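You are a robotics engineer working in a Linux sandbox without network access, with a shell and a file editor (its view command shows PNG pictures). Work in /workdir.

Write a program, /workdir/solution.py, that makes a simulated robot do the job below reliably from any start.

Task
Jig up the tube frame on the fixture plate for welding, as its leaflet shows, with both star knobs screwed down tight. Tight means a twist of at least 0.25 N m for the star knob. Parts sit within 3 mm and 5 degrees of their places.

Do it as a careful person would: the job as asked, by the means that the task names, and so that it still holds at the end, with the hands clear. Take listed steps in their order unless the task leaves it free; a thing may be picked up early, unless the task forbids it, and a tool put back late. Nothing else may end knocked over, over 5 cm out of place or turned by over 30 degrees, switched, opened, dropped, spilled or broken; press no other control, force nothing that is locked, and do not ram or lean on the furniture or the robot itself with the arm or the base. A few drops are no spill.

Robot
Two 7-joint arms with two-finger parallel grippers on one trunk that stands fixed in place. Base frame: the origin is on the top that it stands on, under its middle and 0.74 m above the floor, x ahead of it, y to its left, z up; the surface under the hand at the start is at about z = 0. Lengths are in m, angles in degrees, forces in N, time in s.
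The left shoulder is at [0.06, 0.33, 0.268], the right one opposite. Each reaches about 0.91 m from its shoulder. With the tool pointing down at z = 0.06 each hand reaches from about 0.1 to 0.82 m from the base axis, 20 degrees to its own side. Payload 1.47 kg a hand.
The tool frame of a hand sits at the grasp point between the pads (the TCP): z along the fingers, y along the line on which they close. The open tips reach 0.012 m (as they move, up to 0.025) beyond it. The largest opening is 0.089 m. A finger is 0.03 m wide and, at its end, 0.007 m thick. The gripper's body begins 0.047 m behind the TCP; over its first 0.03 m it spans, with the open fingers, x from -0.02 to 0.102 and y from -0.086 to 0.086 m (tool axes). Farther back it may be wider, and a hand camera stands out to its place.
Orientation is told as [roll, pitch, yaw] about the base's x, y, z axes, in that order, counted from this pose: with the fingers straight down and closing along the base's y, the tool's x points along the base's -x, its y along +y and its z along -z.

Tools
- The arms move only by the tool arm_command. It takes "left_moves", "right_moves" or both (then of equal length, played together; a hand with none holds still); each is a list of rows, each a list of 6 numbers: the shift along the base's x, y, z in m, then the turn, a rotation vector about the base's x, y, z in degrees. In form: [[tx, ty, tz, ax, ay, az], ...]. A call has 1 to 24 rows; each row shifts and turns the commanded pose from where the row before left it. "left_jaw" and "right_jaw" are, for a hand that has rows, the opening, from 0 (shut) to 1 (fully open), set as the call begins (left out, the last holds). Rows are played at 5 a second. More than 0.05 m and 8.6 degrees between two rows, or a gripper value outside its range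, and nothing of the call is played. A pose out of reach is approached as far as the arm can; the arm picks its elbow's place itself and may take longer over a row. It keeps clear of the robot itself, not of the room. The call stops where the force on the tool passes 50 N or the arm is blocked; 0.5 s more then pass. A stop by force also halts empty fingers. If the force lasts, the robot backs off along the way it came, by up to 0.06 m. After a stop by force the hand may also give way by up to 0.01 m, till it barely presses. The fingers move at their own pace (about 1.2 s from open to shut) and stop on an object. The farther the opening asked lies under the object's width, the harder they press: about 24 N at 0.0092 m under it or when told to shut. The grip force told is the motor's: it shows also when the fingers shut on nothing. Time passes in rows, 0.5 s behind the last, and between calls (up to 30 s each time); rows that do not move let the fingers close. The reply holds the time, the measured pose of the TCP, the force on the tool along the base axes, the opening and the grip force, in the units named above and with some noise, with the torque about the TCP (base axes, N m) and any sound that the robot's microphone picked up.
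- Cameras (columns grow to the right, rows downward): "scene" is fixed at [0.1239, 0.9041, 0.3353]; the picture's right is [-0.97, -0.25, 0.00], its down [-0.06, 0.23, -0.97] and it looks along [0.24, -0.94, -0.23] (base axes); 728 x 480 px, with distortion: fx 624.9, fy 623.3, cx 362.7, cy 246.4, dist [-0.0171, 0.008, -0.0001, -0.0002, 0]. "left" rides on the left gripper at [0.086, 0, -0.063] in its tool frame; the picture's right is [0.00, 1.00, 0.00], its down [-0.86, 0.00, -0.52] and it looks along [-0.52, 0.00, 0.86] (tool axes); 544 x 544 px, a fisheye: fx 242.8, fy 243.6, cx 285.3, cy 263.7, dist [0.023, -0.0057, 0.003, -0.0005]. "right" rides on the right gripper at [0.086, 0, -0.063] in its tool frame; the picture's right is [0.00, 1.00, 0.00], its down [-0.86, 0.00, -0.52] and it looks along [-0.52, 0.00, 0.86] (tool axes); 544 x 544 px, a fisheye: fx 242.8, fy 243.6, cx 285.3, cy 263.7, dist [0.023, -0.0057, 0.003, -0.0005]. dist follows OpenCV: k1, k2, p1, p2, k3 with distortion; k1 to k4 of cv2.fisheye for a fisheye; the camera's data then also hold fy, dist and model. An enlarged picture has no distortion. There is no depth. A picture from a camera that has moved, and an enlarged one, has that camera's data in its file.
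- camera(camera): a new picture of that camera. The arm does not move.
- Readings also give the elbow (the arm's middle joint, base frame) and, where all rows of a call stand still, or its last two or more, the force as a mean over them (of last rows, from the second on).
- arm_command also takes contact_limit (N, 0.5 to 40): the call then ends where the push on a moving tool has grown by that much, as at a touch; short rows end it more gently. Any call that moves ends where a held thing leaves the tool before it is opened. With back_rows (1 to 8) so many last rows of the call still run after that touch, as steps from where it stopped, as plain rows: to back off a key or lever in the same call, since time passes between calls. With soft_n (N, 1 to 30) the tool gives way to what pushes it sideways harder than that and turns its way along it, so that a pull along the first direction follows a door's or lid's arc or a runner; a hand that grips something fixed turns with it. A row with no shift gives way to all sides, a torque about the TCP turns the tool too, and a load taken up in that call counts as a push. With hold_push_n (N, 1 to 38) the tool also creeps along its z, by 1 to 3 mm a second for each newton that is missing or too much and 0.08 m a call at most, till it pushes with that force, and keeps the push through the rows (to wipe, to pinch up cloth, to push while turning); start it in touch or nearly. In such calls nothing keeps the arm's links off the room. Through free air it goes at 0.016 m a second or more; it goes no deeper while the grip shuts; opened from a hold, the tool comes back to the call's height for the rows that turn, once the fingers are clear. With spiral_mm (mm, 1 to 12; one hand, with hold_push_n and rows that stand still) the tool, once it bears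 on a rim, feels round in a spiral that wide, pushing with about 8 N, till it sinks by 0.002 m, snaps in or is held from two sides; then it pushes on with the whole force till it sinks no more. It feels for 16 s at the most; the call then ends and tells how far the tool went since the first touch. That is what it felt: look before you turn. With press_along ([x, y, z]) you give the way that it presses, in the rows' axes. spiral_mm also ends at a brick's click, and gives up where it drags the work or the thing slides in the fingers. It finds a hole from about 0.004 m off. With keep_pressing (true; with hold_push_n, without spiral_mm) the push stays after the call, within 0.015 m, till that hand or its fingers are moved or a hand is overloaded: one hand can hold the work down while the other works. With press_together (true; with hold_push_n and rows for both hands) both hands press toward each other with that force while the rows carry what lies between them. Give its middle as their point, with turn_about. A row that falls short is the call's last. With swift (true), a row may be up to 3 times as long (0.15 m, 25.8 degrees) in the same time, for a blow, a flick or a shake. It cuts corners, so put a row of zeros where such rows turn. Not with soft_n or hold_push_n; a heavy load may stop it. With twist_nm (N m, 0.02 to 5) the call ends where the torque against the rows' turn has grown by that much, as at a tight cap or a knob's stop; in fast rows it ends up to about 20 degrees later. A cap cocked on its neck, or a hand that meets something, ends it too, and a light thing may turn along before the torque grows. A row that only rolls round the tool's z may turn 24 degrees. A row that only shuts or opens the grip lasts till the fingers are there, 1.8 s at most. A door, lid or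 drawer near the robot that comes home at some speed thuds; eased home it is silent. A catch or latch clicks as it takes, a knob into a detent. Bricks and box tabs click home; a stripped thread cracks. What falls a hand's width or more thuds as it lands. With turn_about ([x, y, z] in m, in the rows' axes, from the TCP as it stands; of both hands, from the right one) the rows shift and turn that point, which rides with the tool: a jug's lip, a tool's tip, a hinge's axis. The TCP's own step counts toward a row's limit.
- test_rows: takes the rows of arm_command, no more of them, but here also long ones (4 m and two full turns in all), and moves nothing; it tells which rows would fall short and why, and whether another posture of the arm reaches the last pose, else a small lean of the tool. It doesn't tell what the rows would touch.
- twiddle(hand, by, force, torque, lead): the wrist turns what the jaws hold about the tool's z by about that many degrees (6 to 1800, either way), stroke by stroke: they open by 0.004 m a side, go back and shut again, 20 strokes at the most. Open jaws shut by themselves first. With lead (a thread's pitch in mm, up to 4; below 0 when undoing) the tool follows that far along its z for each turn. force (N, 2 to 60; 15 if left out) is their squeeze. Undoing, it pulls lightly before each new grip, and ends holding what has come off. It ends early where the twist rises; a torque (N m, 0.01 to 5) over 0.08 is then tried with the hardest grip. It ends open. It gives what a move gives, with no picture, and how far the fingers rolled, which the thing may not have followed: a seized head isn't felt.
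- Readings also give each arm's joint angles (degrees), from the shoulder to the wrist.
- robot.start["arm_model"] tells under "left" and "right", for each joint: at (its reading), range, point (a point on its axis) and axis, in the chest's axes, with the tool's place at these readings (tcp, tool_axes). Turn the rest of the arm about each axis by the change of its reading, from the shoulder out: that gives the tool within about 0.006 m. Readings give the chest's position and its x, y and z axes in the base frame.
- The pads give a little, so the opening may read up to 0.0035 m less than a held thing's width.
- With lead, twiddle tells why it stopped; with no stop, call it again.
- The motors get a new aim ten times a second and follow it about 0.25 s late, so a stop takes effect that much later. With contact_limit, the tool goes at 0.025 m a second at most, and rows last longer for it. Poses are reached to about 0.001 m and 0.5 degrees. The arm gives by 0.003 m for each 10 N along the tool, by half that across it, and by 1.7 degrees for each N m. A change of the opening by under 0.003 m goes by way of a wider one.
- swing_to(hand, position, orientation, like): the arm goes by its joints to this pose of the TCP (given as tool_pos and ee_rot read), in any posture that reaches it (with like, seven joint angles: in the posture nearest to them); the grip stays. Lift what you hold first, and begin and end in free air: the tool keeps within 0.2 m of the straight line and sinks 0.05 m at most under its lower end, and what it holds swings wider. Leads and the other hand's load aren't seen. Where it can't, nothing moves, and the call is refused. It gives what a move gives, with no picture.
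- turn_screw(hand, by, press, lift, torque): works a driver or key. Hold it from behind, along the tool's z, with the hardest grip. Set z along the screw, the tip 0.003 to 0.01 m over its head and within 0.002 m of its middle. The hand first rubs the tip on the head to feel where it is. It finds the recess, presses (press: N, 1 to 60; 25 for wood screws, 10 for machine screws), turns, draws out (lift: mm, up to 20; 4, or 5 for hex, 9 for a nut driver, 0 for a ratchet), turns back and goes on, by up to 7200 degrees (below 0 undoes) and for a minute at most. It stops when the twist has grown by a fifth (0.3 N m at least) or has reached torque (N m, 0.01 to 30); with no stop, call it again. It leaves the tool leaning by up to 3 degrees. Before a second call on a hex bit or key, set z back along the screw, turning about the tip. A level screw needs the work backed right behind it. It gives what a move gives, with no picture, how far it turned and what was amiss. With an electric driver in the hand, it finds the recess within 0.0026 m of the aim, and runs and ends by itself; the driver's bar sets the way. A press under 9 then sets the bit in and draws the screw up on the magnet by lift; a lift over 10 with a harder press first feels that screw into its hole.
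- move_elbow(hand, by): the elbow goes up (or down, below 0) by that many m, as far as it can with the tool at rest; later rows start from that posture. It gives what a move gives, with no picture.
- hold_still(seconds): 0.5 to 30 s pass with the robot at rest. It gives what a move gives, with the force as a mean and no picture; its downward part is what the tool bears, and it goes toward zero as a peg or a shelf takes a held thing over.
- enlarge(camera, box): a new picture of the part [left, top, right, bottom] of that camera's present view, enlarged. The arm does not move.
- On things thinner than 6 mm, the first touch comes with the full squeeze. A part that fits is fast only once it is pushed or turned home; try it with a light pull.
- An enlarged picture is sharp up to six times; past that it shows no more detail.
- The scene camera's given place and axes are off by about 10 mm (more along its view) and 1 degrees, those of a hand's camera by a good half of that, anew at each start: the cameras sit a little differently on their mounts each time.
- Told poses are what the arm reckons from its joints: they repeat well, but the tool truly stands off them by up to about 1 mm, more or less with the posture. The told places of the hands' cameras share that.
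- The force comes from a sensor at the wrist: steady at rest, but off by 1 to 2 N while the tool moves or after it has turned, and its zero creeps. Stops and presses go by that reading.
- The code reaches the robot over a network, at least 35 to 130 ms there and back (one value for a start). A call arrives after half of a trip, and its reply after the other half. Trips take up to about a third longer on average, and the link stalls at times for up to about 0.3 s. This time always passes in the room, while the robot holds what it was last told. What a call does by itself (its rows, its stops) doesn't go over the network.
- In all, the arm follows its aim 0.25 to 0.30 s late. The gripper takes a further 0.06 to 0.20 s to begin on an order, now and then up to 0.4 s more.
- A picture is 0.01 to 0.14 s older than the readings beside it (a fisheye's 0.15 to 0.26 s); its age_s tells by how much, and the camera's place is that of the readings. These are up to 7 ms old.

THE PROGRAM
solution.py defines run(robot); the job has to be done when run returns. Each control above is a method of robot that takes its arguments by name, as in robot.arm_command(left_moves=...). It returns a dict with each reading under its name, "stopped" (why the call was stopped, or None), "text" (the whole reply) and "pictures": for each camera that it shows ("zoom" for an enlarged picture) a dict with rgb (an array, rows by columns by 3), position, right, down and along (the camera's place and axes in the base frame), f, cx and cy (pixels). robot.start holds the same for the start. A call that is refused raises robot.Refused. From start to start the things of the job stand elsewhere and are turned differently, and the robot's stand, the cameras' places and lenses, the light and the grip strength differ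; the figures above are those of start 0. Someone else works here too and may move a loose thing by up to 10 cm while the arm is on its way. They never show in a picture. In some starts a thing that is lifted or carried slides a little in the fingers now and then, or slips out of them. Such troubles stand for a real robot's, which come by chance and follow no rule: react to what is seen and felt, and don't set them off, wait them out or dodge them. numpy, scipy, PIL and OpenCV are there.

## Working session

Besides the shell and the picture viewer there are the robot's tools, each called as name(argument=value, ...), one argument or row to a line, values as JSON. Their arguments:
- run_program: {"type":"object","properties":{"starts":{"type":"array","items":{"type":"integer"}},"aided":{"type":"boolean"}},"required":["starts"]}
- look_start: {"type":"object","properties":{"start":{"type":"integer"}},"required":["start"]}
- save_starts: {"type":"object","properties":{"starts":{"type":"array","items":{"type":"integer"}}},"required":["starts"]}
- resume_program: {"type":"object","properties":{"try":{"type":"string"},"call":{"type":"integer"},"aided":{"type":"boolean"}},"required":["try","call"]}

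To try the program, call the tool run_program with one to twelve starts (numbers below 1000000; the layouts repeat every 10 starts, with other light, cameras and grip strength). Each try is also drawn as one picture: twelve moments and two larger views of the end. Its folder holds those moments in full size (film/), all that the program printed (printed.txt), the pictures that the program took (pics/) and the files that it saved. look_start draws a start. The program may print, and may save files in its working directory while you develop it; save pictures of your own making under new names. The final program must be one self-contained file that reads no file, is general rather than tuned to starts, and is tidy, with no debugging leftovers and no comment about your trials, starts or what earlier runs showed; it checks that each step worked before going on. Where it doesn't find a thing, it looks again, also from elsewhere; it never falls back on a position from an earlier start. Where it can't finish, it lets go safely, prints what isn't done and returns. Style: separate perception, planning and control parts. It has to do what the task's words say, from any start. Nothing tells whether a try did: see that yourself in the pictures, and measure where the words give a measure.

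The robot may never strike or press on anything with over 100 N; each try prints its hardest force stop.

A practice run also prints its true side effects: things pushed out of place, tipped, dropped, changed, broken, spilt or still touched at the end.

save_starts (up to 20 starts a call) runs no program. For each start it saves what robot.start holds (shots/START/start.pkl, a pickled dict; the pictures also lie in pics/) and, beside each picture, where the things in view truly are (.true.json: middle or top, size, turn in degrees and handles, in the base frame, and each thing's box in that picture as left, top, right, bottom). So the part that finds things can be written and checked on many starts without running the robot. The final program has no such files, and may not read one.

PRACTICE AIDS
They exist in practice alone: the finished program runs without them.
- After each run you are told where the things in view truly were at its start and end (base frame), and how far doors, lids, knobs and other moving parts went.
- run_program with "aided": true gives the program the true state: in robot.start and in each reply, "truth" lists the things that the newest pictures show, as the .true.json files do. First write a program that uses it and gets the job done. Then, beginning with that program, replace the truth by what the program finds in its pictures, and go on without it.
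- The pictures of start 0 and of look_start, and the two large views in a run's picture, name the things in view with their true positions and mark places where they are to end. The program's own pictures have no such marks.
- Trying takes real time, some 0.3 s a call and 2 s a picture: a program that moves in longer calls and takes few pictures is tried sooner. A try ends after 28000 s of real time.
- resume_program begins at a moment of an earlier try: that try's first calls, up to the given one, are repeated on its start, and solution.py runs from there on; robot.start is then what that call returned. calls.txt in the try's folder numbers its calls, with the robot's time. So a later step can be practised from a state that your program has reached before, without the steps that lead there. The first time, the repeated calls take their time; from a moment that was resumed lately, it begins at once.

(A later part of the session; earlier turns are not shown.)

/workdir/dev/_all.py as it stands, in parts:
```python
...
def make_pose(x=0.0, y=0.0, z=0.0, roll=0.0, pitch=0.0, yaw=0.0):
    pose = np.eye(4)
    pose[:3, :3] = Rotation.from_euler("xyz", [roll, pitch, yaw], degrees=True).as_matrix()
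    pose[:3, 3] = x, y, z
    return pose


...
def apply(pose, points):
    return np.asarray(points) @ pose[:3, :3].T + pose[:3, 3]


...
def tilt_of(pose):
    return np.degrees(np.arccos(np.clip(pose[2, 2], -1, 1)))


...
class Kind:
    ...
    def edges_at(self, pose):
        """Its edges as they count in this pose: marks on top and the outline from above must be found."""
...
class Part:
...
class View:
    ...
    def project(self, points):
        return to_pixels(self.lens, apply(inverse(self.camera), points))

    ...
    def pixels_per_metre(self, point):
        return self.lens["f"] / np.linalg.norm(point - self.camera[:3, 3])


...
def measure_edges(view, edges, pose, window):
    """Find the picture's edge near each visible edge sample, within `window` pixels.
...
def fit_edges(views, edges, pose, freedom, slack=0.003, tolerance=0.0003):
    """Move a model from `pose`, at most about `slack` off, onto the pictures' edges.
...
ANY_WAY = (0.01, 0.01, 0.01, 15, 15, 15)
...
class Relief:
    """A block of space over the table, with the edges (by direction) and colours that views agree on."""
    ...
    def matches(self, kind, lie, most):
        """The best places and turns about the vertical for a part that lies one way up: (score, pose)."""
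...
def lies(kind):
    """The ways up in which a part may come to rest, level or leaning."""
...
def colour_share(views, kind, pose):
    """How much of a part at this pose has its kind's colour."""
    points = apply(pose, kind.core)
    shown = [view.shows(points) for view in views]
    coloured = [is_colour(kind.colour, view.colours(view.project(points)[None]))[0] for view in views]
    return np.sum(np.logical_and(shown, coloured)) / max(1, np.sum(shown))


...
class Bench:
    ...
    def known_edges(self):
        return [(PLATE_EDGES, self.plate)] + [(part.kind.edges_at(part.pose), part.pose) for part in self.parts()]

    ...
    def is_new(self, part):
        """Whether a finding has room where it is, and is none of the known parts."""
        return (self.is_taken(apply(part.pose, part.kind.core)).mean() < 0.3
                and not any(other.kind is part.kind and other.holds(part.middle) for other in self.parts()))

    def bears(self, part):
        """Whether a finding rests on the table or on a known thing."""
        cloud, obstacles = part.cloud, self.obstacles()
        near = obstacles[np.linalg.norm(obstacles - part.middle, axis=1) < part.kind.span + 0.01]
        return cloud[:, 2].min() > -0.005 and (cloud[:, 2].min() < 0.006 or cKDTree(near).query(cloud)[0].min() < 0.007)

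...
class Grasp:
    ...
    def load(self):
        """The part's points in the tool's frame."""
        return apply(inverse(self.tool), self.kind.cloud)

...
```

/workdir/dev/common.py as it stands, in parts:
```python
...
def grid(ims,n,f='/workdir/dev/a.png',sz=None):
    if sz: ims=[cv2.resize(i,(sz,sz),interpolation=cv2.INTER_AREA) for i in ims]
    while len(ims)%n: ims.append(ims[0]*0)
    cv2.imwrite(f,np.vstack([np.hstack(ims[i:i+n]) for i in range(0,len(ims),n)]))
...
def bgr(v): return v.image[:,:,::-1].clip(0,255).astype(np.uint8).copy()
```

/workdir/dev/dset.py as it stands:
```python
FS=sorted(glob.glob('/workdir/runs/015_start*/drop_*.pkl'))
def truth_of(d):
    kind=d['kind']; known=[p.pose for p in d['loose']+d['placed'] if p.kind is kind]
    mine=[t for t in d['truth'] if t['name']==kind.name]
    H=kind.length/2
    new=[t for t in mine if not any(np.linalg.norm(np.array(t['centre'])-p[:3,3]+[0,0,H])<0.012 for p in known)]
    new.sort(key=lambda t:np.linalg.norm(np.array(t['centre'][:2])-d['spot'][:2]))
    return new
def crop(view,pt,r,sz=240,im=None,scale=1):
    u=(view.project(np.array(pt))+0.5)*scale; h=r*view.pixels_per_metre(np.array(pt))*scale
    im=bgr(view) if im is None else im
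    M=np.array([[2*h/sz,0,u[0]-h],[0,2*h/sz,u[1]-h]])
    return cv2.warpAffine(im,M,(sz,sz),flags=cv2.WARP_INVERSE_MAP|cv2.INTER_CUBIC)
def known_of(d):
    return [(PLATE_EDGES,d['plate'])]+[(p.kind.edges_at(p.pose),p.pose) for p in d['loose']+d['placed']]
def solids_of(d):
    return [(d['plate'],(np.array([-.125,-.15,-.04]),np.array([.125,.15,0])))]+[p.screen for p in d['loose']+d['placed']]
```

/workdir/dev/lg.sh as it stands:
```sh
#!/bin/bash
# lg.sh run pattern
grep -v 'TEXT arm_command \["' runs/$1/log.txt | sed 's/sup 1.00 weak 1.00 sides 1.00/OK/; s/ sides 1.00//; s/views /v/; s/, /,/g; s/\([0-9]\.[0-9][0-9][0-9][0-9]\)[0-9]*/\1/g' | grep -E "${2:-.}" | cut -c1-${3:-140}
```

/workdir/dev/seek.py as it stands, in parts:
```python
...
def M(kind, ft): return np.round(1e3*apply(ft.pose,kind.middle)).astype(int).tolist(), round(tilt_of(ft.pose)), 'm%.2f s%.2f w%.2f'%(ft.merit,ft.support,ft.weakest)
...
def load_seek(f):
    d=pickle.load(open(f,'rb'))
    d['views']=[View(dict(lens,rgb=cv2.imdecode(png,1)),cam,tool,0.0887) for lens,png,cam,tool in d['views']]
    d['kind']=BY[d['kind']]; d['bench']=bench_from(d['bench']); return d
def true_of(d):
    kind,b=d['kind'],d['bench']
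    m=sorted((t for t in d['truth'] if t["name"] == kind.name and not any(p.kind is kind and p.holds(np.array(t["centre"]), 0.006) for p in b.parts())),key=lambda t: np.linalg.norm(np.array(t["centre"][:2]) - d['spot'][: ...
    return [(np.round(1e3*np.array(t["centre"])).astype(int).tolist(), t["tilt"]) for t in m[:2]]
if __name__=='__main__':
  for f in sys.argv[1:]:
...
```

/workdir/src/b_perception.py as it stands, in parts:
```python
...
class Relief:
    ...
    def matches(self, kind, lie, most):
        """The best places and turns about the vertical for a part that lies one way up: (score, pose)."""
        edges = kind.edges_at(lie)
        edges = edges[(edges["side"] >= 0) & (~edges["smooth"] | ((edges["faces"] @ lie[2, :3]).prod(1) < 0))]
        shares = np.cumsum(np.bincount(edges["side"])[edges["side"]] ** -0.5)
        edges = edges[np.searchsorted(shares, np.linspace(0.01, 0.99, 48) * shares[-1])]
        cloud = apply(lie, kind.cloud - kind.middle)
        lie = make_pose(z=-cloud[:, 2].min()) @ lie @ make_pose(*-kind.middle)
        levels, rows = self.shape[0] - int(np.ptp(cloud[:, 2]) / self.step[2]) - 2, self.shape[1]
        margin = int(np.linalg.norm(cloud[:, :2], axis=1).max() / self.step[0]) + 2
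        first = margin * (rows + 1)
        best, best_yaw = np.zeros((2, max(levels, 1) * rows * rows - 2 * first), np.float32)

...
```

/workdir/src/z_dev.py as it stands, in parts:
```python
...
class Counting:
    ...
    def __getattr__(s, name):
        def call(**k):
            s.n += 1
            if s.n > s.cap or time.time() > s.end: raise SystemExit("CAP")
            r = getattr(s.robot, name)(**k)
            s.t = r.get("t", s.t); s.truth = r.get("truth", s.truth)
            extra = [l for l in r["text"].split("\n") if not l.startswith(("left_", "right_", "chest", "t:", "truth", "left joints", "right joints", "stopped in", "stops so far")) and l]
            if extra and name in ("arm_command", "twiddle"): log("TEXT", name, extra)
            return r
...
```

View /workdir/runs/019_start24/film.png

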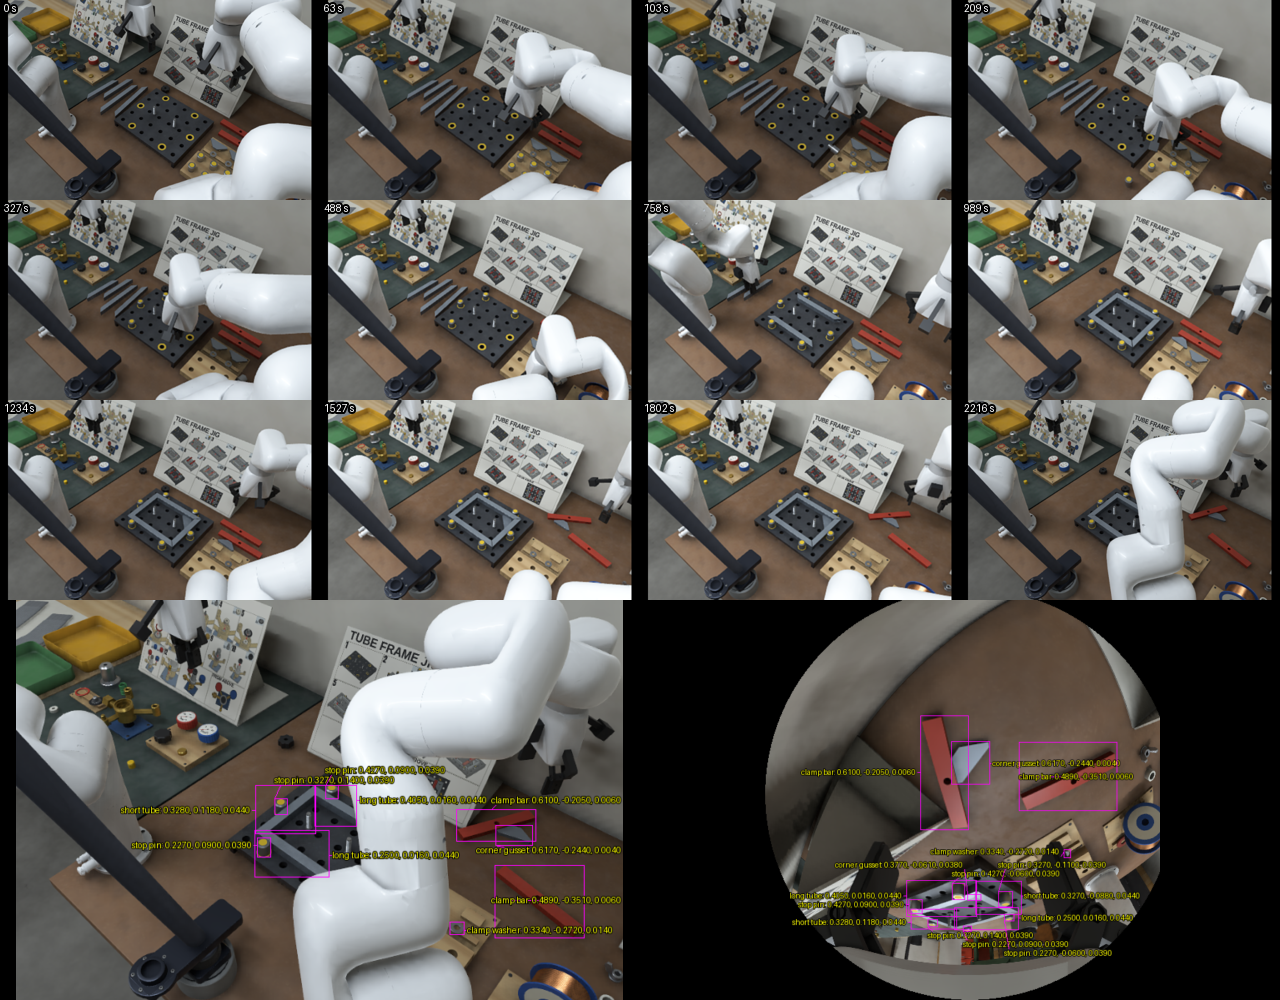

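```bash
cd /workdir && sed -i 's/"stops so far"/"stops so far"/' src/z_dev.py && for r in runs/019_start* runs/018_start*; do echo $r $(grep -o "^[0-9]* [0-9]* TEXT.*hardest press[^']*" $r/log.txt | awk '{print $1, $(NF-1)}' | awk '!s[$2]++'); done; dev/lg.sh 019_start24 . 200 | awk '$1>=660 && $1<=1100' | grep -v "close TRUE\|review\|strays\|options\|TEXT" | head -50; dev/lg.sh 019_start24 . 200 | awk '$1>=215 && $1<=400' | grep -v "close TRUE\|review\|options\|TEXT" | head -50
```

```text
runs/019_start24 373 39
runs/019_start25
runs/019_start26
runs/019_start27
runs/019_start28
runs/019_start29
runs/019_start30
runs/019_start31
runs/018_start21
runs/018_start22
665 974 SEARCH corner gusset [ 0.407 -0.198  0.036] TRUE [([407,-199,8],180)]
693 1013   chose right [406.9,-198.5,37.1,0.0,0.0,-85.0] [406.9,-173.5,37.1,0.0,0.0,-85.0] 0
697 1020   drag from [-0.6,-0.5,-1.0,-0.1,0.0,-0.4]
698 1022   dragged [0.2,25.3,-0.7,0.2,0.0,-0.3] [0.0,25.0,0.0,0.0,0.0,0.0] [-0.2 -0.4  8.5]
699 1023 STEP 10 corner gusset 5
711 1031 SEARCH corner gusset [ 0.407 -0.173  0.036] TRUE [([408,-175,8],180)]
739 1074   chose right [407.6,-174.5,36.3,0.0,0.0,-85.0] [407.6,-199.5,36.3,0.0,0.0,-85.0] 0
743 1081   drag from [0.0,-0.2,-0.1,0.1,0.0,0.0]
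744 1083   dragged [1.0,-24.3,0.0,0.4,0.1,0.0] [0.0,-25.0,0.0,0.0,0.0,0.0] [0.6 2.7 8. ]
745 1084 STEP 10 corner gusset 6
757 1092 SEARCH corner gusset [ 0.409 -0.199  0.036] TRUE [([408,-200,8],180)]
785 1131   chose right [373.2,-280.7,37.1,0.0,-0.0,-89.7] [364.4,-46.9,59.6,0.0,0.0,45.1] 0
787 1135   before grasp ([-0.88,-0.15,0.13],-0.07,0.0) OK v1 0.0359 0.007
791 1140   down [-0.5,-0.1,0.4,-0.0,0.0,-0.1] False [ 0.1  0.2 -0.3]
792 1141   shut 0.032 0.0318
797 1149   in hand ([-0.9,-0.24,-0.7],0.03,0.2) sup 1.00 weak 1.00 sides 0.83 v1 1
797 1149   local plate [0.24 0.9  0.18] OK v0
802 1154   lowered [-0.4,-0.1,-0.4,0.2,-0.3,-0.1] False [-0.3  0.1 -0.2]
805 1156   inspect ([0.19,-0.54,-0.46],-0.14,0.0) OK v1
805 1156 STEP 10 corner gusset 7
805 1156 UNWIND [ 144.   -92.3  -74.3  130.6  -81.2  103.1 -129.5]
808 1161   chose right [352.0,-22.0,59.8,0.0,0.0,44.9] [367.4,-37.2,60.3,0.0,0.0,45.1] 0
815 1170   pushed [-0.1,0.0,-0.4,0.1,0.0,-0.2] False [-0.6  0.8  0. ]
817 1172   inspect ([-0.3,0.55,-0.25],-0.46,0.0) sup 0.98 weak 0.94 sides 0.67 v1
817 1172 STEP 11 corner gusset 1
817 1172 UNWIND [ 138.   -41.5  -88.   132.2  -49.2   60.9 -144.6]
820 1183   chose right [408.4,-198.5,36.4,0.0,0.0,35.0] [408.4,-223.5,36.4,0.0,0.0,35.0] 0
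824 1189   drag from [-0.1,-0.8,0.3,0.4,-0.2,-0.1]
825 1191   dragged [1.8,-23.3,0.1,0.4,-0.5,0.0] [0.0,-25.0,0.0,0.0,0.0,0.0] [-0.1  2.8  7.7]
826 1192 STEP 11 corner gusset 2
838 1201 SEARCH corner gusset [ 0.41  -0.222  0.036] TRUE [([411,-223,7],169)]
868 1243   chose right [411.2,-221.1,37.3,0.0,0.0,-25.0] [551.2,-221.1,37.3,0.0,0.0,-25.0] 0
872 1258   drag from [0.8,0.2,-1.0,-0.1,0.0,0.0]
874 1265   dragged [140.2,0.9,-0.6,-0.1,0.0,0.1] [140.0,0.0,0.0,0.0,0.0,0.0] [-4.3 -1.2  9.9]
875 1266 STEP 11 corner gusset 3
887 1276 SEARCH corner gusset [ 0.551 -0.22   0.037] TRUE [([422,-221,6],173)]
915 1323   chose right [422.1,-220.2,35.5,0.0,0.0,-85.0] [552.1,-220.2,35.5,0.0,0.0,-85.0] 0
919 1338   drag from [0.5,0.2,-0.5,0.0,0.0,-0.1]
921 1344   dragged [129.0,0.4,-3.0,-0.3,-0.1,0.1] [130.0,0.0,0.0,0.0,0.0,0.0] [-5.8 -1.2  7.8]
922 1345 STEP 11 corner gusset 4
934 1353 SEARCH corner gusset [ 0.551 -0.22   0.032] TRUE [([541,-219,4],180)]
962 1400   chose right [540.9,-217.6,25.8,0.6,-0.0,-94.9] [288.5,78.7,59.6,0.0,0.0,45.1] 0
964 1405   before grasp ([0.34,-0.07,-0.26],-0.11,0.0) OK v1 0.0366 0.007
968 1409   down [0.5,0.2,10.4,0.3,0.0,-0.1] True [-0.7  0.2  1.9]
968 1409 MISHAP the fingers met something on their way to the corner gusset
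969 1410 STEP 11 corner gusset 5
981 1418 SEARCH corner gusset [ 0.541 -0.218  0.004] TRUE [([541,-219,4],180)]
1009 1469   chose right [540.9,-217.6,25.6,0.6,0.2,-94.9] [288.5,78.7,59.6,0.0,0.0,45.1] 0
1011 1474   before grasp ([0.18,-0.03,0.15],-0.15,0.0) OK v1 0.0366 0.0072
1015 1478   down [1.2,-0.4,10.8,0.1,-0.0,-0.1] True [-0.3 -0.2  1.9]
215 329 STEP 4 stop pin 2
227 336 SEARCH stop pin [ 0.239 -0.118  0.152] TRUE [([304,-334,13],90)]
227 336   strays stop pin 4 [([318,-262,23],28,'m0.74 s0.59 w0.50')]
239 360 SEARCH stop pin [ 0.19  -0.094  0.03 ] TRUE [([304,-334,13],90)]
239 360   strays stop pin 4 [([337,-192,13],78,'m0.85 s0.68 w0.57'),([314,-247,37],87,'m0.78 s0.63 w0.50'),([84,-262,42],115,'m0.75 s0.64 w0.38')]
254 390   strays stop pin 5 []
266 404 SEARCH stop pin [ 0.43  -0.094  0.03 ] TRUE [([304,-334,13],90)]
266 404   strays stop pin 4 [([335,-190,29],57,'m0.82 s0.69 w0.43'),([372,-172,37],81,'m0.75 s0.63 w0.39'),([371,-254,22],69,'m0.69 s0.59 w0.33')]
281 432   strays stop pin 5 []
290 443 SEARCH stop pin [ 0.19  -0.304  0.03 ] TRUE [([304,-334,13],90)]
290 443   strays stop pin 3 [([304,-333,13],90,'m0.93 s0.80 w0.43'),([282,-435,22],105,'m0.74 s0.63 w0.36'),([237,-299,29],165,'m0.61 s0.51 w0.33')]
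305 473   strays stop pin 5 [([305,-333,13],90,'m1.03 s0.81 w0.73')]
306 473   chose right [227.2,-292.6,56.0,0.0,0.0,45.0] [226.5,-59.2,65.2,0.0,0.0,45.1] 0
308 482   before grasp ([-0.25,-0.66,-0.31],0.0,0.0) OK v1 0.031 0.021
312 487   down [0.3,-0.1,0.2,0.0,0.1,0.0] False [-0.2  0.1  0.4]
313 488   shut 0.0248 0.025
317 494   in hand ([-0.27,0.38,-0.45],-0.0,0.11) OK v1 1
317 494   local plate [0.12 0.51 0.28] sup 0.95 weak 0.95 v0
322 499   lowered [0.1,0.2,-0.2,0.2,0.1,0.3] True [-0.1  0.1  0.2]
325 502   inspect ([0.53,0.35,0.43],-0.0,0.0) OK v1
325 502 STEP 5 stop pin 1
326 502   chose right [324.8,-342.3,31.9,22.9,57.4,4.9] [121.2,-180.8,44.7,-0.0,-30.0,-10.0] 0
328 513   before grasp ([-0.07,-0.15,0.7],-0.08,0.67) OK v1 0.0287 0.0194
332 518   down [-0.6,0.4,0.2,-0.3,-0.3,-0.1] False [ 0.  -0.3  0.2]
333 519   shut 0.0248 0.025
338 532   set down [0.0,-0.8,0.9,-0.1,-0.0,0.3] True [-0.3  0.  -0.2]
340 536 STEP 5 stop pin 2
340 536 UNWIND [139.  -64.9 -38.3 178.4 -53.2  92.3 -29.1]
351 546 SEARCH stop pin [ 0.14  -0.184  0.029] TRUE [([140,-185,23],0)]
351 546   strays stop pin 3 [([142,-185,23],6,'m1.20 s0.96 w0.79'),([96,-269,32],168,'m0.82 s0.66 w0.52'),([124,-288,58],123,'m0.57 s0.48 w0.31')]
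366 574   strays stop pin 5 [([140,-185,23],0,'m1.30 s1.00 w1.00')]
367 574   chose right [139.7,-184.4,49.6,-0.2,0.0,4.0] [326.6,-109.1,65.2,0.0,0.0,0.1] 0
369 583   before grasp ([-0.27,-0.37,0.16],-0.0,0.0) OK v1 0.031 0.021
373 588   down [5.1,-1.6,8.2,-0.5,-0.6,0.0] True [0.1 0.  0. ]
373 588 MISHAP the fingers met something on their way to the stop pin
374 589 STEP 5 stop pin 3
383 596 SEARCH stop pin [ 0.14  -0.185  0.023] TRUE [([140,-185,23],0)]
383 596   strays stop pin 3 [([141,-184,23],4,'m1.20 s0.96 w0.80'),([116,-282,33],24,'m0.73 s0.62 w0.38'),([100,-270,64],173,'m0.70 s0.58 w0.38')]
398 623   strays stop pin 5 [([140,-185,23],0,'m1.30 s1.00 w1.00')]
```

```bash
cd /workdir && F="close TRUE\|review\|strays\|TEXT arm\|local plate\|options"; echo 25; dev/lg.sh 019_start25 . 170 | awk '$1>=1180' | grep -v "$F" | head -42; grep -n "MOVE\|stops so" runs/019_start25/log.txt | head -5; grep -i "50 N" runs/019_start25/calls.txt | cut -c1-200 | head; head -3 runs/019_start25/calls.txt | cut -c1-300; echo 29; dev/lg.sh 019_start29 . 200 | awk '$1>=700' | grep -v "$F" | head -48
```

```text
25
1180 1759   inspect ([0.5,-0.52,0.32],-0.13,0.0) sup 1.00 weak 1.00 sides 0.80 v1
1180 1759 STEP 13 clamp bar 1
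1181 1759   chose right [448.2,-200.2,26.8,0.0,-0.0,-92.5] [326.0,65.1,80.9,0.0,0.0,-180.0] 0
1183 1764   before grasp ([-0.33,-0.04,0.04],-0.06,0.0) OK v1 0.031 0.01
1187 1769   down [-0.3,-0.1,0.7,-0.0,-0.4,-0.3] False [ 0.2  0.  -0.1]
1188 1770   shut 0.025 0.025
1192 1776   in hand ([-0.02,-0.48,-0.44],0.02,0.4) sup 0.97 weak 0.82 v1 1
1197 1782   lowered [-0.4,-0.3,0.0,0.1,0.0,-0.2] True [ 0.1 -0.1 -2.5]
1200 1785   inspect ([-0.08,0.15,0.19],-0.18,0.0) sup 1.00 weak 1.00 sides 0.80 v1
1200 1785 STEP 14 clamp washer 1
1201 1785   chose right [332.9,-110.1,36.6,0.0,-0.0,-180.0] [326.0,165.1,90.9,0.0,0.0,-180.0] 0
1203 1788   before grasp ([0.28,-0.23,0.14],0.72,0.01) sup 0.77 weak 0.62 v1 0.03 0.004
1203 1788 MISHAP the clamp washer is not where it was
1204 1790 STEP 14 clamp washer 2
1216 1798 SEARCH clamp washer [ 0.333 -0.11   0.014] TRUE [([320,-106,11],23)]
1244 1837   chose right [318.6,-106.0,40.8,0.0,0.0,-250.0] [423.6,-106.0,40.8,0.0,0.0,-250.0] 0
1248 1859   drag from [0.5,0.4,-1.3,0.1,-0.0,0.2]
1249 1860   dragged [10.2,1.0,-0.7,0.3,0.1,-0.0] [105.0,0.0,0.0,0.0,0.0,0.0] stopped in row 4 (right hand): the force on the tool passed its limit at 50 N (the readings a
1250 1862 STEP 14 clamp washer 3
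1262 1870 SEARCH clamp washer [ 0.329 -0.105  0.04 ] TRUE [([318,-106,10],21)]
1290 1913   chose right [316.9,-106.0,39.3,0.0,0.0,-250.0] [316.9,-256.0,39.3,0.0,0.0,-250.0] 0
1294 1937   drag from [0.9,0.2,0.4,0.4,0.0,-0.3]
1296 1944   dragged [-0.6,-135.9,-15.4,0.4,-0.2,-0.3] [0.0,-150.0,0.0,0.0,0.0,0.0] stopped in row 5 (right hand): the force on the tool passed its limit at 50 N (the read
1297 1945 STEP 14 clamp washer 4
1309 1954 SEARCH clamp washer [ 0.316 -0.242  0.024] TRUE [([341,-226,5],14),([318,-106,10],21)]
1337 1997   chose right [332.9,-172.2,36.4,-0.0,-0.0,-180.0] [326.0,165.1,90.9,0.0,0.0,-180.0] 0
1339 2003   before grasp ([-6.4,-1.06,-0.45],-0.63,0.01) sup 0.81 weak 0.65 v1 0.03 0.004
1343 2008   down [-0.5,-0.6,0.6,0.0,-0.1,-0.2] True [0.2 0.  0.6]
1344 2010   shut 0.0 0.024
1345 2011 MISHAP the fingers missed the clamp washer
1346 2013 STEP 14 clamp washer 5
1358 2021 SEARCH clamp washer [ 0.333 -0.172  0.013] TRUE [([318,-106,10],21)]
1386 2066   chose right [316.8,-106.0,40.0,0.0,0.0,-250.0] [421.8,-106.0,40.0,0.0,0.0,-250.0] 0
1390 2095   drag from [0.2,0.0,-0.2,0.1,-0.4,0.1]
1391 2100   dragged [105.5,-0.3,-16.1,-0.1,-0.2,-0.1] [105.0,0.0,0.0,0.0,0.0,0.0] [-0.4 -0.8  1.9]
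1392 2102 STEP 14 clamp washer 6
1404 2110 SEARCH clamp washer [ 0.422 -0.106  0.024] TRUE [([321,-107,11],25)]
1432 2146   chose right [532.2,35.6,43.7,-14.0,2.5,-270.4] [458.9,-78.0,32.6,42.0,-0.0,-250.0] 0
1434 2160   before grasp ([0.21,0.0,0.86],-0.06,0.42) sup 0.95 weak 0.75 v1 0.01 0.0072
1438 2165   down [0.9,0.0,1.5,-0.4,-0.3,-0.2] False [-1.5 -0.5  3.1]
1439 2166   shut 0.0 0.004
1440 2167 MISHAP the fingers missed the clamp washer
1 2.3 s arm_command
2 4.6 s arm_command
3 4.7 s camera
29
702 1013   before grasp ([-0.46,-0.13,0.2],0.23,0.0) OK v1 0.044 0.015
706 1018   down [-0.1,0.1,-0.7,0.1,0.2,0.1] False [0.  0.3 0. ]
707 1020   shut 0.0389 0.0380
711 1027   in hand ([-2.02,-0.22,0.49],-0.4,0.36) sup 0.96 weak 0.92 v1 1
716 1032   lowered [0.4,-0.7,7.3,0.2,0.4,-0.3] True [0.2 0.1 0.1]
718 1042   started [-0.5,-0.5,-1.3,-0.2,-0.2,-299.9] [-2.  -0.1  5.5] [0.36 0.18 0.02]
719 1043   pull [-0.5,-0.4,-1.3,-0.1,-0.3,-299.9] False [ 3.5 -1.3 -4.6]
720 1044 MOVE [325.2,65.5,105.6,-0.0,0.5,-15.7] [326.8,65.8,117.7,0.1,0.7,283.0] [-0.4 -0.3  0. ] [ 4.60e+01 -6.40e+00 -1.20e+00  1.46e+02  1.00e-01  4.08e+01 -1.51e+02]
720 1044 MISHAP the left arm did not get through: stopped in row 3 (left hand): the force on the tool passed its limit at 50 N (the readings are from after the stop); the commanded pose is now the mea
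722 1046 MOVE [324.8,65.7,107.2,-0.0,0.5,-15.7] [317.7,214.8,42.6,-0.1,0.4,-30.0] [-0.2 -0.1 -0.2] [  45.9   -6.7   -1.1  146.     0.2   41.1 -151. ]
722 1046 SECOND the left arm did not get through: stopped in row 2 (left hand): the force on the tool passed its limit at 50 N (the readings are from after the stop); the commanded pose is now the mea
727 1052 STEP 16 star knob 2
739 1061 SEARCH star knob [0.325 0.066 0.107] TRUE []
767 1118   chose left [327.2,65.7,105.9,0.1,-0.3,239.1] [326.8,64.7,99.1,0.0,0.0,282.8] 0
770 1128   before grasp ([-0.82,-0.38,-0.71],0.0,0.0) sup 0.99 weak 0.93 v1 0.044 0.0152
774 1133   down [-0.0,-0.1,0.1,0.1,-0.4,-0.1] False [-0.4 -0.2 -0.1]
775 1135   shut 0.0401 0.0380
776 1205 TEXT twiddle ['fingers rolled: 1200.0','strokes: 7']
777 1244 TEXT twiddle ['fingers rolled: 320.0','strokes: 4','stopped: the twist at the wrist rose to the torque asked for']
777 1244   twiddled [0.4,-0.3,0.9,0.3,1.2,91.7] the twist at the wrist rose to the torque asked for [ 0.57  0.14 -0.02]
779 1247   twist 0.0391 [0.0,0.0,0.0,0.0,-0.0,-0.4] stopped in row 3 (left hand): the torque grew by the amount asked; the commanded pose is now the measured one [ 0.01 -0.03 -0.09]
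781 1251 STEP 17 star knob 1
809 1259 MOVE [331.7,136.2,181.2,0.6,0.6,-96.6] [360.0,414.9,280.0,0.0,0.0,0.0] [ 0.2 -2.  -1.7] [ 147.7 -115.5  -48.9  138.4  -77.6  136.3 -175.2]
809 1259 MISHAP the left arm did not get through: None
812 1264 STEP 17 star knob 2
813 1264   chose left [530.1,294.2,28.3,-0.0,-0.0,13.8] [326.8,-35.3,99.1,0.0,0.0,282.8] 0
815 1268   before grasp ([-1.0,-0.23,-0.04],0.15,0.0) sup 0.79 weak 0.71 v1 0.044 0.015
819 1273   down [-0.6,-0.2,-0.4,0.4,-0.1,0.1] False [-0.2 -0.3 -0.5]
820 1275   shut 0.0389 0.0380
826 1288   in hand ([-1.22,-0.28,0.31],0.46,0.45) sup 0.98 weak 0.92 v1 1
831 1293   lowered [0.2,-1.1,7.3,-0.1,-0.1,-0.1] True [0.  0.  0.5]
833 1303   started [0.4,0.4,-1.4,0.2,-0.1,-300.1] [-0.2 -0.5  2.4] [0.36 0.14 0.03]
834 1304   pull [0.4,0.4,-1.3,0.1,-0.1,-300.1] False [ 1.9 -2.  -4.4]
839 1315   in hand ([-2.02,-0.67,-5.46],1.29,0.56) sup 0.96 weak 0.83 v1 1
844 1320   lowered [0.6,-0.4,7.4,-0.2,0.2,-0.2] True [-0.1  0.   0.2]
846 1330   started [-0.9,-0.7,-1.2,0.3,0.0,-299.7] [-1.7  0.4  5.9] [0.41 0.19 0.02]
847 1331   pull [-0.9,-0.7,-1.2,0.3,-0.1,-299.7] False [ 1.4 -2.1 -4.2]
848 1332 MOVE [325.0,-34.4,113.1,0.5,0.8,-18.1] [326.7,-34.1,123.9,0.2,0.6,281.3] [ 0.2 -0.5 -0.3] [  18.7    7.6   35.7  129.5   -6.2   45.4 -139.6]
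848 1332 MISHAP the left arm did not get through: stopped in row 3 (left hand): the force on the tool passed its limit at 50 N (the readings are from after the stop); the commanded pose is now the mea
850 1334 SECOND the star knob slipped out of the fingers
853 1338 STEP 17 star knob 3
866 1352 SEARCH star knob [ 0.32  -0.035  0.136] TRUE []
882 1393   chose right [328.4,-35.7,105.9,-0.3,0.0,35.4] [328.2,-36.0,99.1,0.0,0.0,25.7] 0
884 1402   before grasp ([0.01,-0.28,-0.41],-0.03,0.0) sup 0.97 weak 0.86 v1 0.044 0.015
888 1407   down [-0.2,-0.5,0.5,0.2,0.2,0.0] False [ 0.3 -0.2  0.1]
889 1409   shut 0.0396 0.0380
890 1478 TEXT twiddle ['fingers rolled: 1210.0','strokes: 7']
891 1515 TEXT twiddle ['fingers rolled: 318.0','strokes: 4','stopped: the twist at the wrist rose to the torque asked for']
```

```bash
cd /workdir && ls runs/019_start25/seek_12* runs/019_start25/seek_14* runs/019_start28/seek_01*; python3 - <<'EOF'
exec(open('/workdir/dev/seek.py').read().split("if __name__")[0])
exec(open('/workdir/dev/dset.py').read())
ims=[]
d=load_seek('/workdir/runs/019_start25/seek_1231.pkl'); ims+=[cv2.resize(bgr(v),(320,320),interpolation=cv2.INTER_AREA) for v in d['views'][:4]]
d=load_seek('/workdir/runs/019_start25/seek_1216.pkl'); ims+=[crop(v,[0.345,-0.14,0.01],0.085,320) for v in d['views'][:4]]
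d=load_seek('/workdir/runs/019_start28/seek_0101.pkl'); ims+=[crop(v,[0.245,0.084,0.047],0.05,320) for v in d['views'][:4]]
grid(ims,4)
EOF
```

```text
runs/019_start25/seek_1216.pkl
runs/019_start25/seek_1231.pkl
runs/019_start25/seek_1262.pkl
runs/019_start25/seek_1277.pkl
runs/019_start25/seek_1404.pkl
runs/019_start25/seek_1419.pkl
runs/019_start25/seek_1454.pkl
runs/019_start25/seek_1469.pkl
runs/019_start28/seek_0101.pkl
runs/019_start28/seek_0113.pkl
runs/019_start28/seek_0128.pkl
runs/019_start28/seek_0134.pkl
```

View /workdir/dev/a.png

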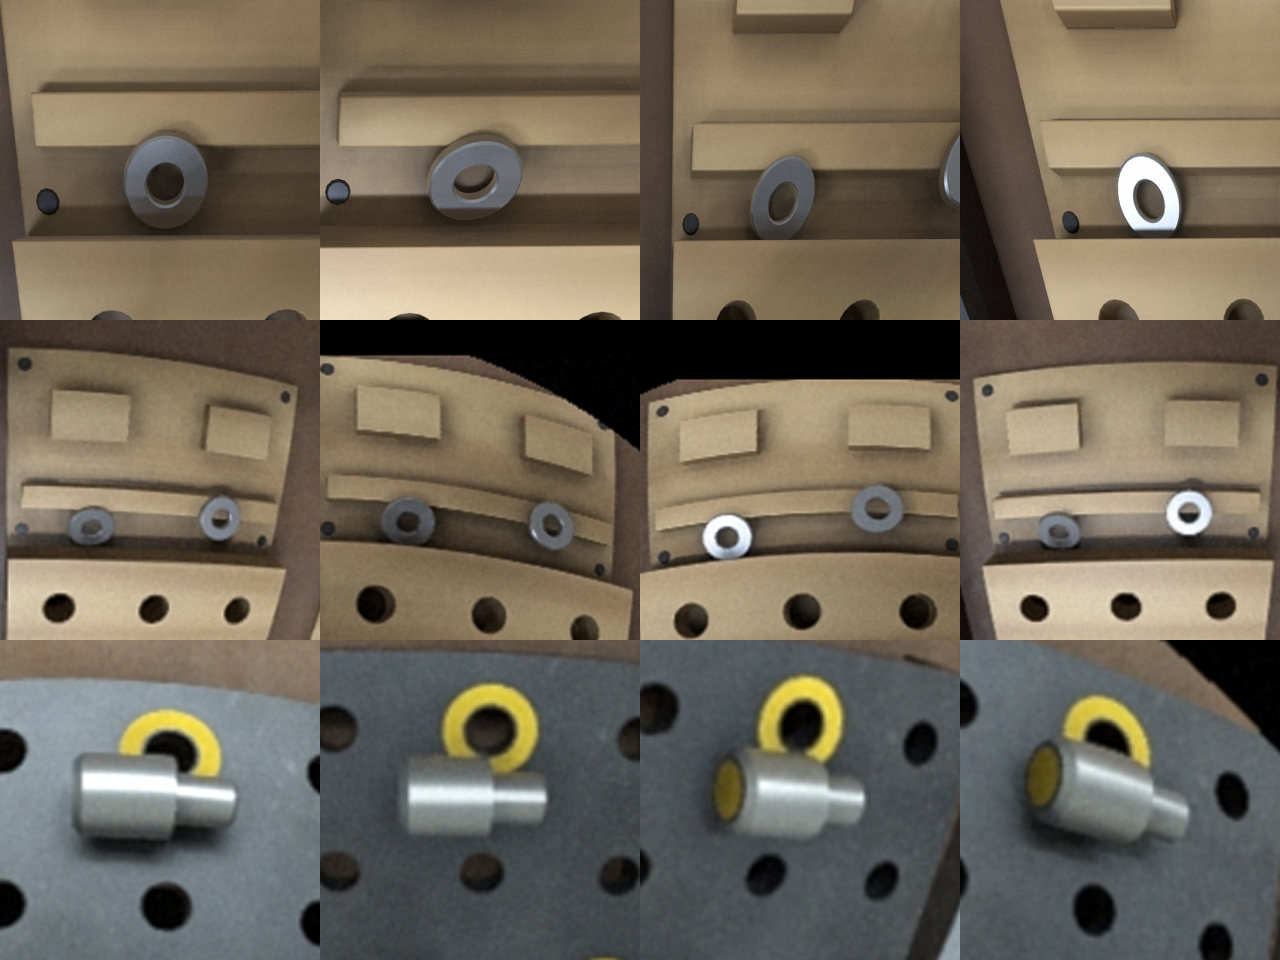

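```bash
cd /workdir && cat > dev/t15.py <<'EOF'
exec(open('/workdir/dev/seek.py').read().split("if __name__")[0])
def sides_of(views,kind,pose,tol=0.0005):
    edges=kind.edges_at(pose); out={}
    for v in views:
        sc=v.pixels_per_metre(pose[:3,3]); fl=max(1.0,tol*sc)
        e,px,n,st=measure_edges(v,edges,pose,1.8*fl)
        if not len(e): continue
        miss=np.sum((v.project(apply(pose,e['point']))-px)*n,1)
        for s,m,c in zip(e['side'],miss,st/v.faint_edge): out.setdefault(int(s),[]).append((abs(m)<fl and c>1,c>1))
    return {s:(len(x),round(100*np.mean([a for a,b in x])),round(100*np.mean([b for a,b in x]))) for s,x in sorted(out.items()) if s>=0}
if __name__=='__main__':
  for f in sys.argv[1:]:
    d=load_seek(f); kind,b=d['kind'],d['bench']; c,tilt=true_of(d)[0]; c=np.array(c)/1e3
    fits=[]
    for yaw in range(0,360,15):
        p=make_pose(*c,yaw=yaw)@make_pose(roll=tilt)@make_pose(*-kind.middle)
        ft=fit_edges(d['views'],kind.edges_at(p),p,ANY_WAY,0.003,0.0005); ft=fit_edges(d['views'],kind.edges_at(ft.pose),ft.pose,ANY_WAY,0.002,0.0005); fits.append(ft)
    ft=max(fits,key=lambda f:f.merit)
    cell=0.002; reach=0.02 if d['hint'] is not None else 0.16
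    R=Relief(d['views'],kind.colour,d['spot'],reach+kind.span+3*cell,cell,b.known_edges(),b.is_taken)
    ms=sorted((m for lie in lies(kind) for m in R.matches(kind,lie,10)),key=lambda m:-m[0])
    near=[(k,round(float(s),2),round(tilt_of(p)),int(np.degrees(np.arccos(p[:3,2]@ft.pose[:3,2]))),np.round(1e3*(apply(p,kind.middle)-c)).astype(int).tolist()) for k,(s,p) in enumerate(ms) if np.linalg.norm(apply(p,kind.middle)-c)<0.012]
    print(f[-17:-4],true_of(d)[0],M(kind,ft),'faint',[round(v.faint_edge,1) for v in d['views']],'col %.2f'%colour_share(d['views'],kind,ft.pose),b.is_new(Part(kind,ft.pose)),b.bears(Part(kind,ft.pose)))
    print('   ',sides_of(d['views'],kind,ft.pose)); print('    top %.2f'%ms[0][0],near[:4],flush=True)
EOF
OMP_NUM_THREADS=1 python3 dev/t15.py runs/019_start28/seek_{0101,0540}.pkl runs/019_start25/seek_{0289,0301,0494}.pkl runs/019_start30/seek_0231.pkl runs/019_start24/seek_0290.pkl
```

```text
t28/seek_0101 ([245, 84, 47], 90) ([244, 82, 46], 89, 'm1.02 s0.85 w0.59') faint [3.5, 3.3, 3.5, 3.5] col 1.00 True True
    {10: (28, 96, 100), 11: (8, 88, 100), 20: (96, 84, 100), 29: (36, 94, 100), 33: (20, 65, 100), 34: (56, 70, 100)}
    top 0.30 [(2, 0.26, 135, 45, [-1, -5, 2]), (4, 0.24, 45, 45, [-3, -1, -4]), (5, 0.23, 150, 114, [1, -9, 6]), (15, 0.2, 120, 31, [-1, -3, 2])]
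t28/seek_0540 ([245, 84, 47], 90) ([244, 82, 47], 90, 'm1.13 s0.90 w0.76') faint [3.5, 3.5, 3.2, 3.4] col 0.89 True True
    {10: (10, 100, 100), 11: (7, 100, 100), 20: (36, 100, 100), 29: (16, 94, 94), 33: (11, 73, 100), 34: (21, 76, 100)}
    top 0.32 [(7, 0.27, 75, 15, [10, -3, -1]), (19, 0.22, 45, 45, [4, -1, 2]), (44, 0.18, 135, 45, [-8, -5, 2]), (45, 0.17, 75, 164, [-4, 1, 5])]
t25/seek_0289 ([268, 280, 13], 90) ([267, 280, 13], 93, 'm0.70 s0.60 w0.33') faint [2.0, 2.0, 2.0, 2.0] col 0.88 True True
    {10: (18, 83, 100), 11: (8, 62, 88), 20: (81, 46, 86), 29: (30, 83, 100), 30: (7, 29, 100), 33: (12, 25, 92), 34: (34, 38, 91)}
    top 0.31 [(1, 0.29, 90, 18, [-1, 10, 6]), (2, 0.27, 75, 21, [-1, 10, 0]), (4, 0.27, 105, 21, [-3, 10, 5]), (76, 0.14, 45, 48, [1, -4, 9])]
t25/seek_0301 ([268, 280, 13], 90) ([272, 276, 22], 90, 'm0.81 s0.69 w0.42') faint [2.0, 2.0, 2.2, 2.0] col 0.77 True True
    {10: (9, 89, 100), 11: (8, 75, 100), 20: (36, 39, 75), 29: (18, 67, 100), 34: (14, 64, 93)}
    top 0.32 [(3, 0.27, 90, 5, [0, 7, 9]), (8, 0.25, 75, 15, [4, 7, 6]), (16, 0.22, 45, 47, [4, 3, 9]), (54, 0.17, 90, 80, [4, -11, 0])]
t25/seek_0494 ([295, 282, 12], 90) ([294, 283, 12], 89, 'm0.82 s0.71 w0.38') faint [2.0, 2.0, 2.0, 2.0] col 0.90 True True
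    {10: (28, 89, 96), 11: (12, 92, 100), 20: (96, 62, 100), 29: (37, 73, 100), 33: (24, 67, 100), 34: (56, 39, 98)}
    top 0.33 [(0, 0.33, 75, 14, [0, 3, 1]), (1, 0.32, 90, 1, [-2, 3, 1]), (39, 0.17, 105, 17, [-2, -1, 6]), (40, 0.17, 120, 31, [-2, 3, 10])]
t30/seek_0231 ([149, -169, 13], 90) ([151, -171, 11], 79, 'm0.79 s0.65 w0.45') faint [3.3, 3.3, 3.4, 3.5] col 1.00 True True
    {10: (16, 69, 100), 11: (19, 63, 100), 20: (84, 60, 100), 29: (39, 87, 100), 33: (17, 82, 100), 34: (41, 44, 93)}
    top 0.35 [(1, 0.33, 90, 14, [3, 1, 3]), (2, 0.32, 75, 15, [7, 5, 0]), (17, 0.21, 60, 18, [1, 1, 5]), (18, 0.21, 120, 44, [5, 1, 9])]
t24/seek_0290 ([304, -334, 13], 90) ([304, -333, 12], 91, 'm0.95 s0.79 w0.54') faint [2.4, 2.3, 2.4] col 0.97 True True
    {10: (18, 100, 100), 11: (12, 100, 100), 20: (72, 85, 94), 29: (13, 46, 100), 30: (6, 100, 100), 33: (18, 94, 100), 34: (42, 55, 90)}
    top 0.39 [(0, 0.39, 90, 4, [0, 2, 3]), (2, 0.36, 75, 16, [2, 2, 3]), (17, 0.22, 60, 31, [0, 2, 5]), (20, 0.2, 120, 28, [0, 2, 9])]
```

```bash
cd /workdir && python3 - <<'EOF'
f='src/b_perception.py'; s=open(f).read()
a='''        edges = kind.edges_at(lie)
        edges = edges[(edges["side"] >= 0) & (~edges["smooth"] | ((edges["faces"] @ lie[2, :3]).prod(1) < 0))]
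'''
b='''        edges, shaded = kind.edges_at(lie), kind.edges[kind.edges["smooth"] & (abs(lie[2, 2]) < 0.8)]
        edges = np.concatenate([edges[(edges["side"] >= 0) & ~edges["smooth"]], shaded[shaded["faces"][:, 0] @ lie[2, :3] > 0]])
'''
assert a in s; open(f,'w').write(s.replace(a,b))
EOF
OMP_NUM_THREADS=1 python3 dev/t15.py runs/019_start28/seek_{0101,0540}.pkl runs/019_start25/seek_{0289,0301,0494}.pkl runs/019_start30/seek_0231.pkl runs/019_start24/seek_0290.pkl | grep top
```

```text
    top 0.39 [(0, 0.39, 90, 4, [-1, -1, -2]), (1, 0.36, 75, 15, [-1, -3, -4]), (2, 0.35, 105, 16, [1, -1, 1]), (3, 0.34, 135, 135, [-1, -9, 5])]
    top 0.35 [(0, 0.35, 75, 15, [0, -5, -4]), (1, 0.31, 90, 0, [0, -3, -1]), (2, 0.3, 135, 44, [2, -1, 11]), (3, 0.3, 105, 15, [0, -1, 4])]
    top 0.40 [(0, 0.4, 90, 12, [-1, 2, 0]), (1, 0.37, 105, 16, [-1, 0, 5]), (2, 0.36, 75, 19, [3, 2, 0]), (4, 0.29, 120, 27, [-1, 0, 9])]
    top 0.31 [(1, 0.25, 90, 1, [0, 1, 0]), (3, 0.25, 105, 15, [-2, -1, 5]), (7, 0.24, 45, 45, [8, -1, 9]), (9, 0.23, 75, 14, [2, 1, 0])]
    top 0.43 [(0, 0.43, 90, 5, [0, 1, 1]), (1, 0.4, 75, 14, [2, 1, 4]), (2, 0.33, 105, 15, [-2, 1, 6]), (3, 0.3, 60, 29, [2, 1, 6])]
    top 0.49 [(0, 0.49, 90, 14, [1, -1, 0]), (1, 0.46, 75, 9, [5, -1, 0]), (2, 0.42, 105, 28, [1, 3, 5]), (3, 0.37, 120, 44, [1, 3, 9])]
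    top 0.47 [(0, 0.47, 90, 2, [0, 2, 3]), (1, 0.42, 75, 16, [4, 0, 0]), (2, 0.39, 105, 15, [-2, 2, 5]), (3, 0.33, 60, 31, [4, 0, 5])]
```

```bash
cd /workdir && python3 - <<'EOF'
import pickle,numpy as np
from scipy.spatial.transform import Rotation as R
s=pickle.load(open('/workdir/shots/0/start.pkl','rb')); m=s['arm_model']['right']
P=np.array(m['point']);A=np.array(m['axis']);at=np.array(m['at']);T=np.array(m['tcp']);TA=np.array(m['tool_axes'])
print(at); print(np.round(P,3)); print(np.round(A,2)); print(T,np.round(TA,2))
def fk(q):
    p=P.copy();a=A.copy();t=T.copy();ta=TA.copy()
    for i in range(7):
        r=R.from_rotvec(a[i]*np.radians(q[i]-at[i])); o=p[i].copy()
        p[i+1:]=r.apply(p[i+1:]-o)+o; a[i+1:]=r.apply(a[i+1:]); t=r.apply(t-o)+o; ta=r.apply(ta)
    return p+[0,0,.268],t+[0,0,.268],ta
for q in ([139,-64.9,-38.3,178.4,-53.2,92.3,-29.1],[73.6,-83.9,-24.3,173.3,-24.1,90,-124.7],[76.6,-80.8,33.3,168.8,32.6,90,61.5],[144,-92.3,-74.3,130.6,-81.2,103.1,-129.5]):
    p,t,ta=fk(np.array(q)); print(q[3],'tcp',np.round(t,3),'elbow',np.round(p[3],3),'j6',np.round(p[5],3),'d(sh,j6) %.3f'%np.linalg.norm(p[5]-p[1]),'j6 in tool',np.round(ta@(p[5]-t),3))
for e in (140,150,160,165,170,175,180):
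    q=at.copy(); q[3]=e; p,t,ta=fk(q); print(e,round(np.linalg.norm(p[5]-p[1]),3))
EOF
dev/lg.sh 019_start24 . 200 | awk '$1>=398 && $1<=420' | grep -v "TEXT"
```

```text
[  78.8   -34.21  -47.4   126.2   -24.91   79.57 -138.4 ]
[[ 0.06  -0.33   0.   ]
 [ 0.06  -0.33   0.   ]
 [ 0.028 -0.492  0.242]
 [ 0.072 -0.47   0.262]
 [ 0.354 -0.262  0.269]
 [ 0.354 -0.262  0.269]
 [ 0.411 -0.212  0.172]]
[[ 0.    0.    1.  ]
 [-0.98  0.19  0.  ]
 [-0.11 -0.55  0.83]
 [-0.55  0.73  0.41]
 [ 0.74  0.65 -0.18]
 [-0.66  0.75 -0.  ]
 [ 0.   -0.   -1.  ]]
[ 0.4113 -0.212   0.0225] [[-1. -0.  0.]
 [-0.  1. -0.]
 [ 0. -0. -1.]]
178.4 tcp [ 0.121 -0.182  0.1  ] elbow [ 0.268 -0.468  0.43 ] j6 [ 0.049 -0.206  0.347] d(sh,j6) 0.147 j6 in tool [-0.066 -0.037 -0.247]
173.3 tcp [ 0.167 -0.226  0.171] elbow [-0.    -0.611  0.347] j6 [ 0.142 -0.298  0.418] d(sh,j6) 0.174 j6 in tool [ 0.043 -0.063 -0.247]
168.8 tcp [-0.021 -0.177  0.178] elbow [-0.033 -0.598  0.358] j6 [-0.032 -0.253  0.424] d(sh,j6) 0.197 j6 in tool [-0.036  0.067 -0.247]
130.6 tcp [ 0.365 -0.049  0.115] elbow [ 0.327 -0.462  0.27 ] j6 [ 0.373 -0.125  0.361] d(sh,j6) 0.385 j6 in tool [ 0.048 -0.059 -0.247]
140 0.342
150 0.293
160 0.243
165 0.217
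170 0.191
175 0.165
180 0.139
398 623   close TRUE [([140,-185,23],0)]
398 623   strays stop pin 5 [([140,-185,23],0,'m1.30 s1.00 w1.00')]
398 623   options right 80
416 623   options left 80
418 635   chose left [139.8,-184.4,49.7,-0.3,-0.2,-13.2] [326.6,-109.1,65.2,0.0,0.0,-14.9] 0
420 640   before grasp ([-0.85,-0.17,-0.04],0.0,0.0) OK v1 0.031 0.0211
```

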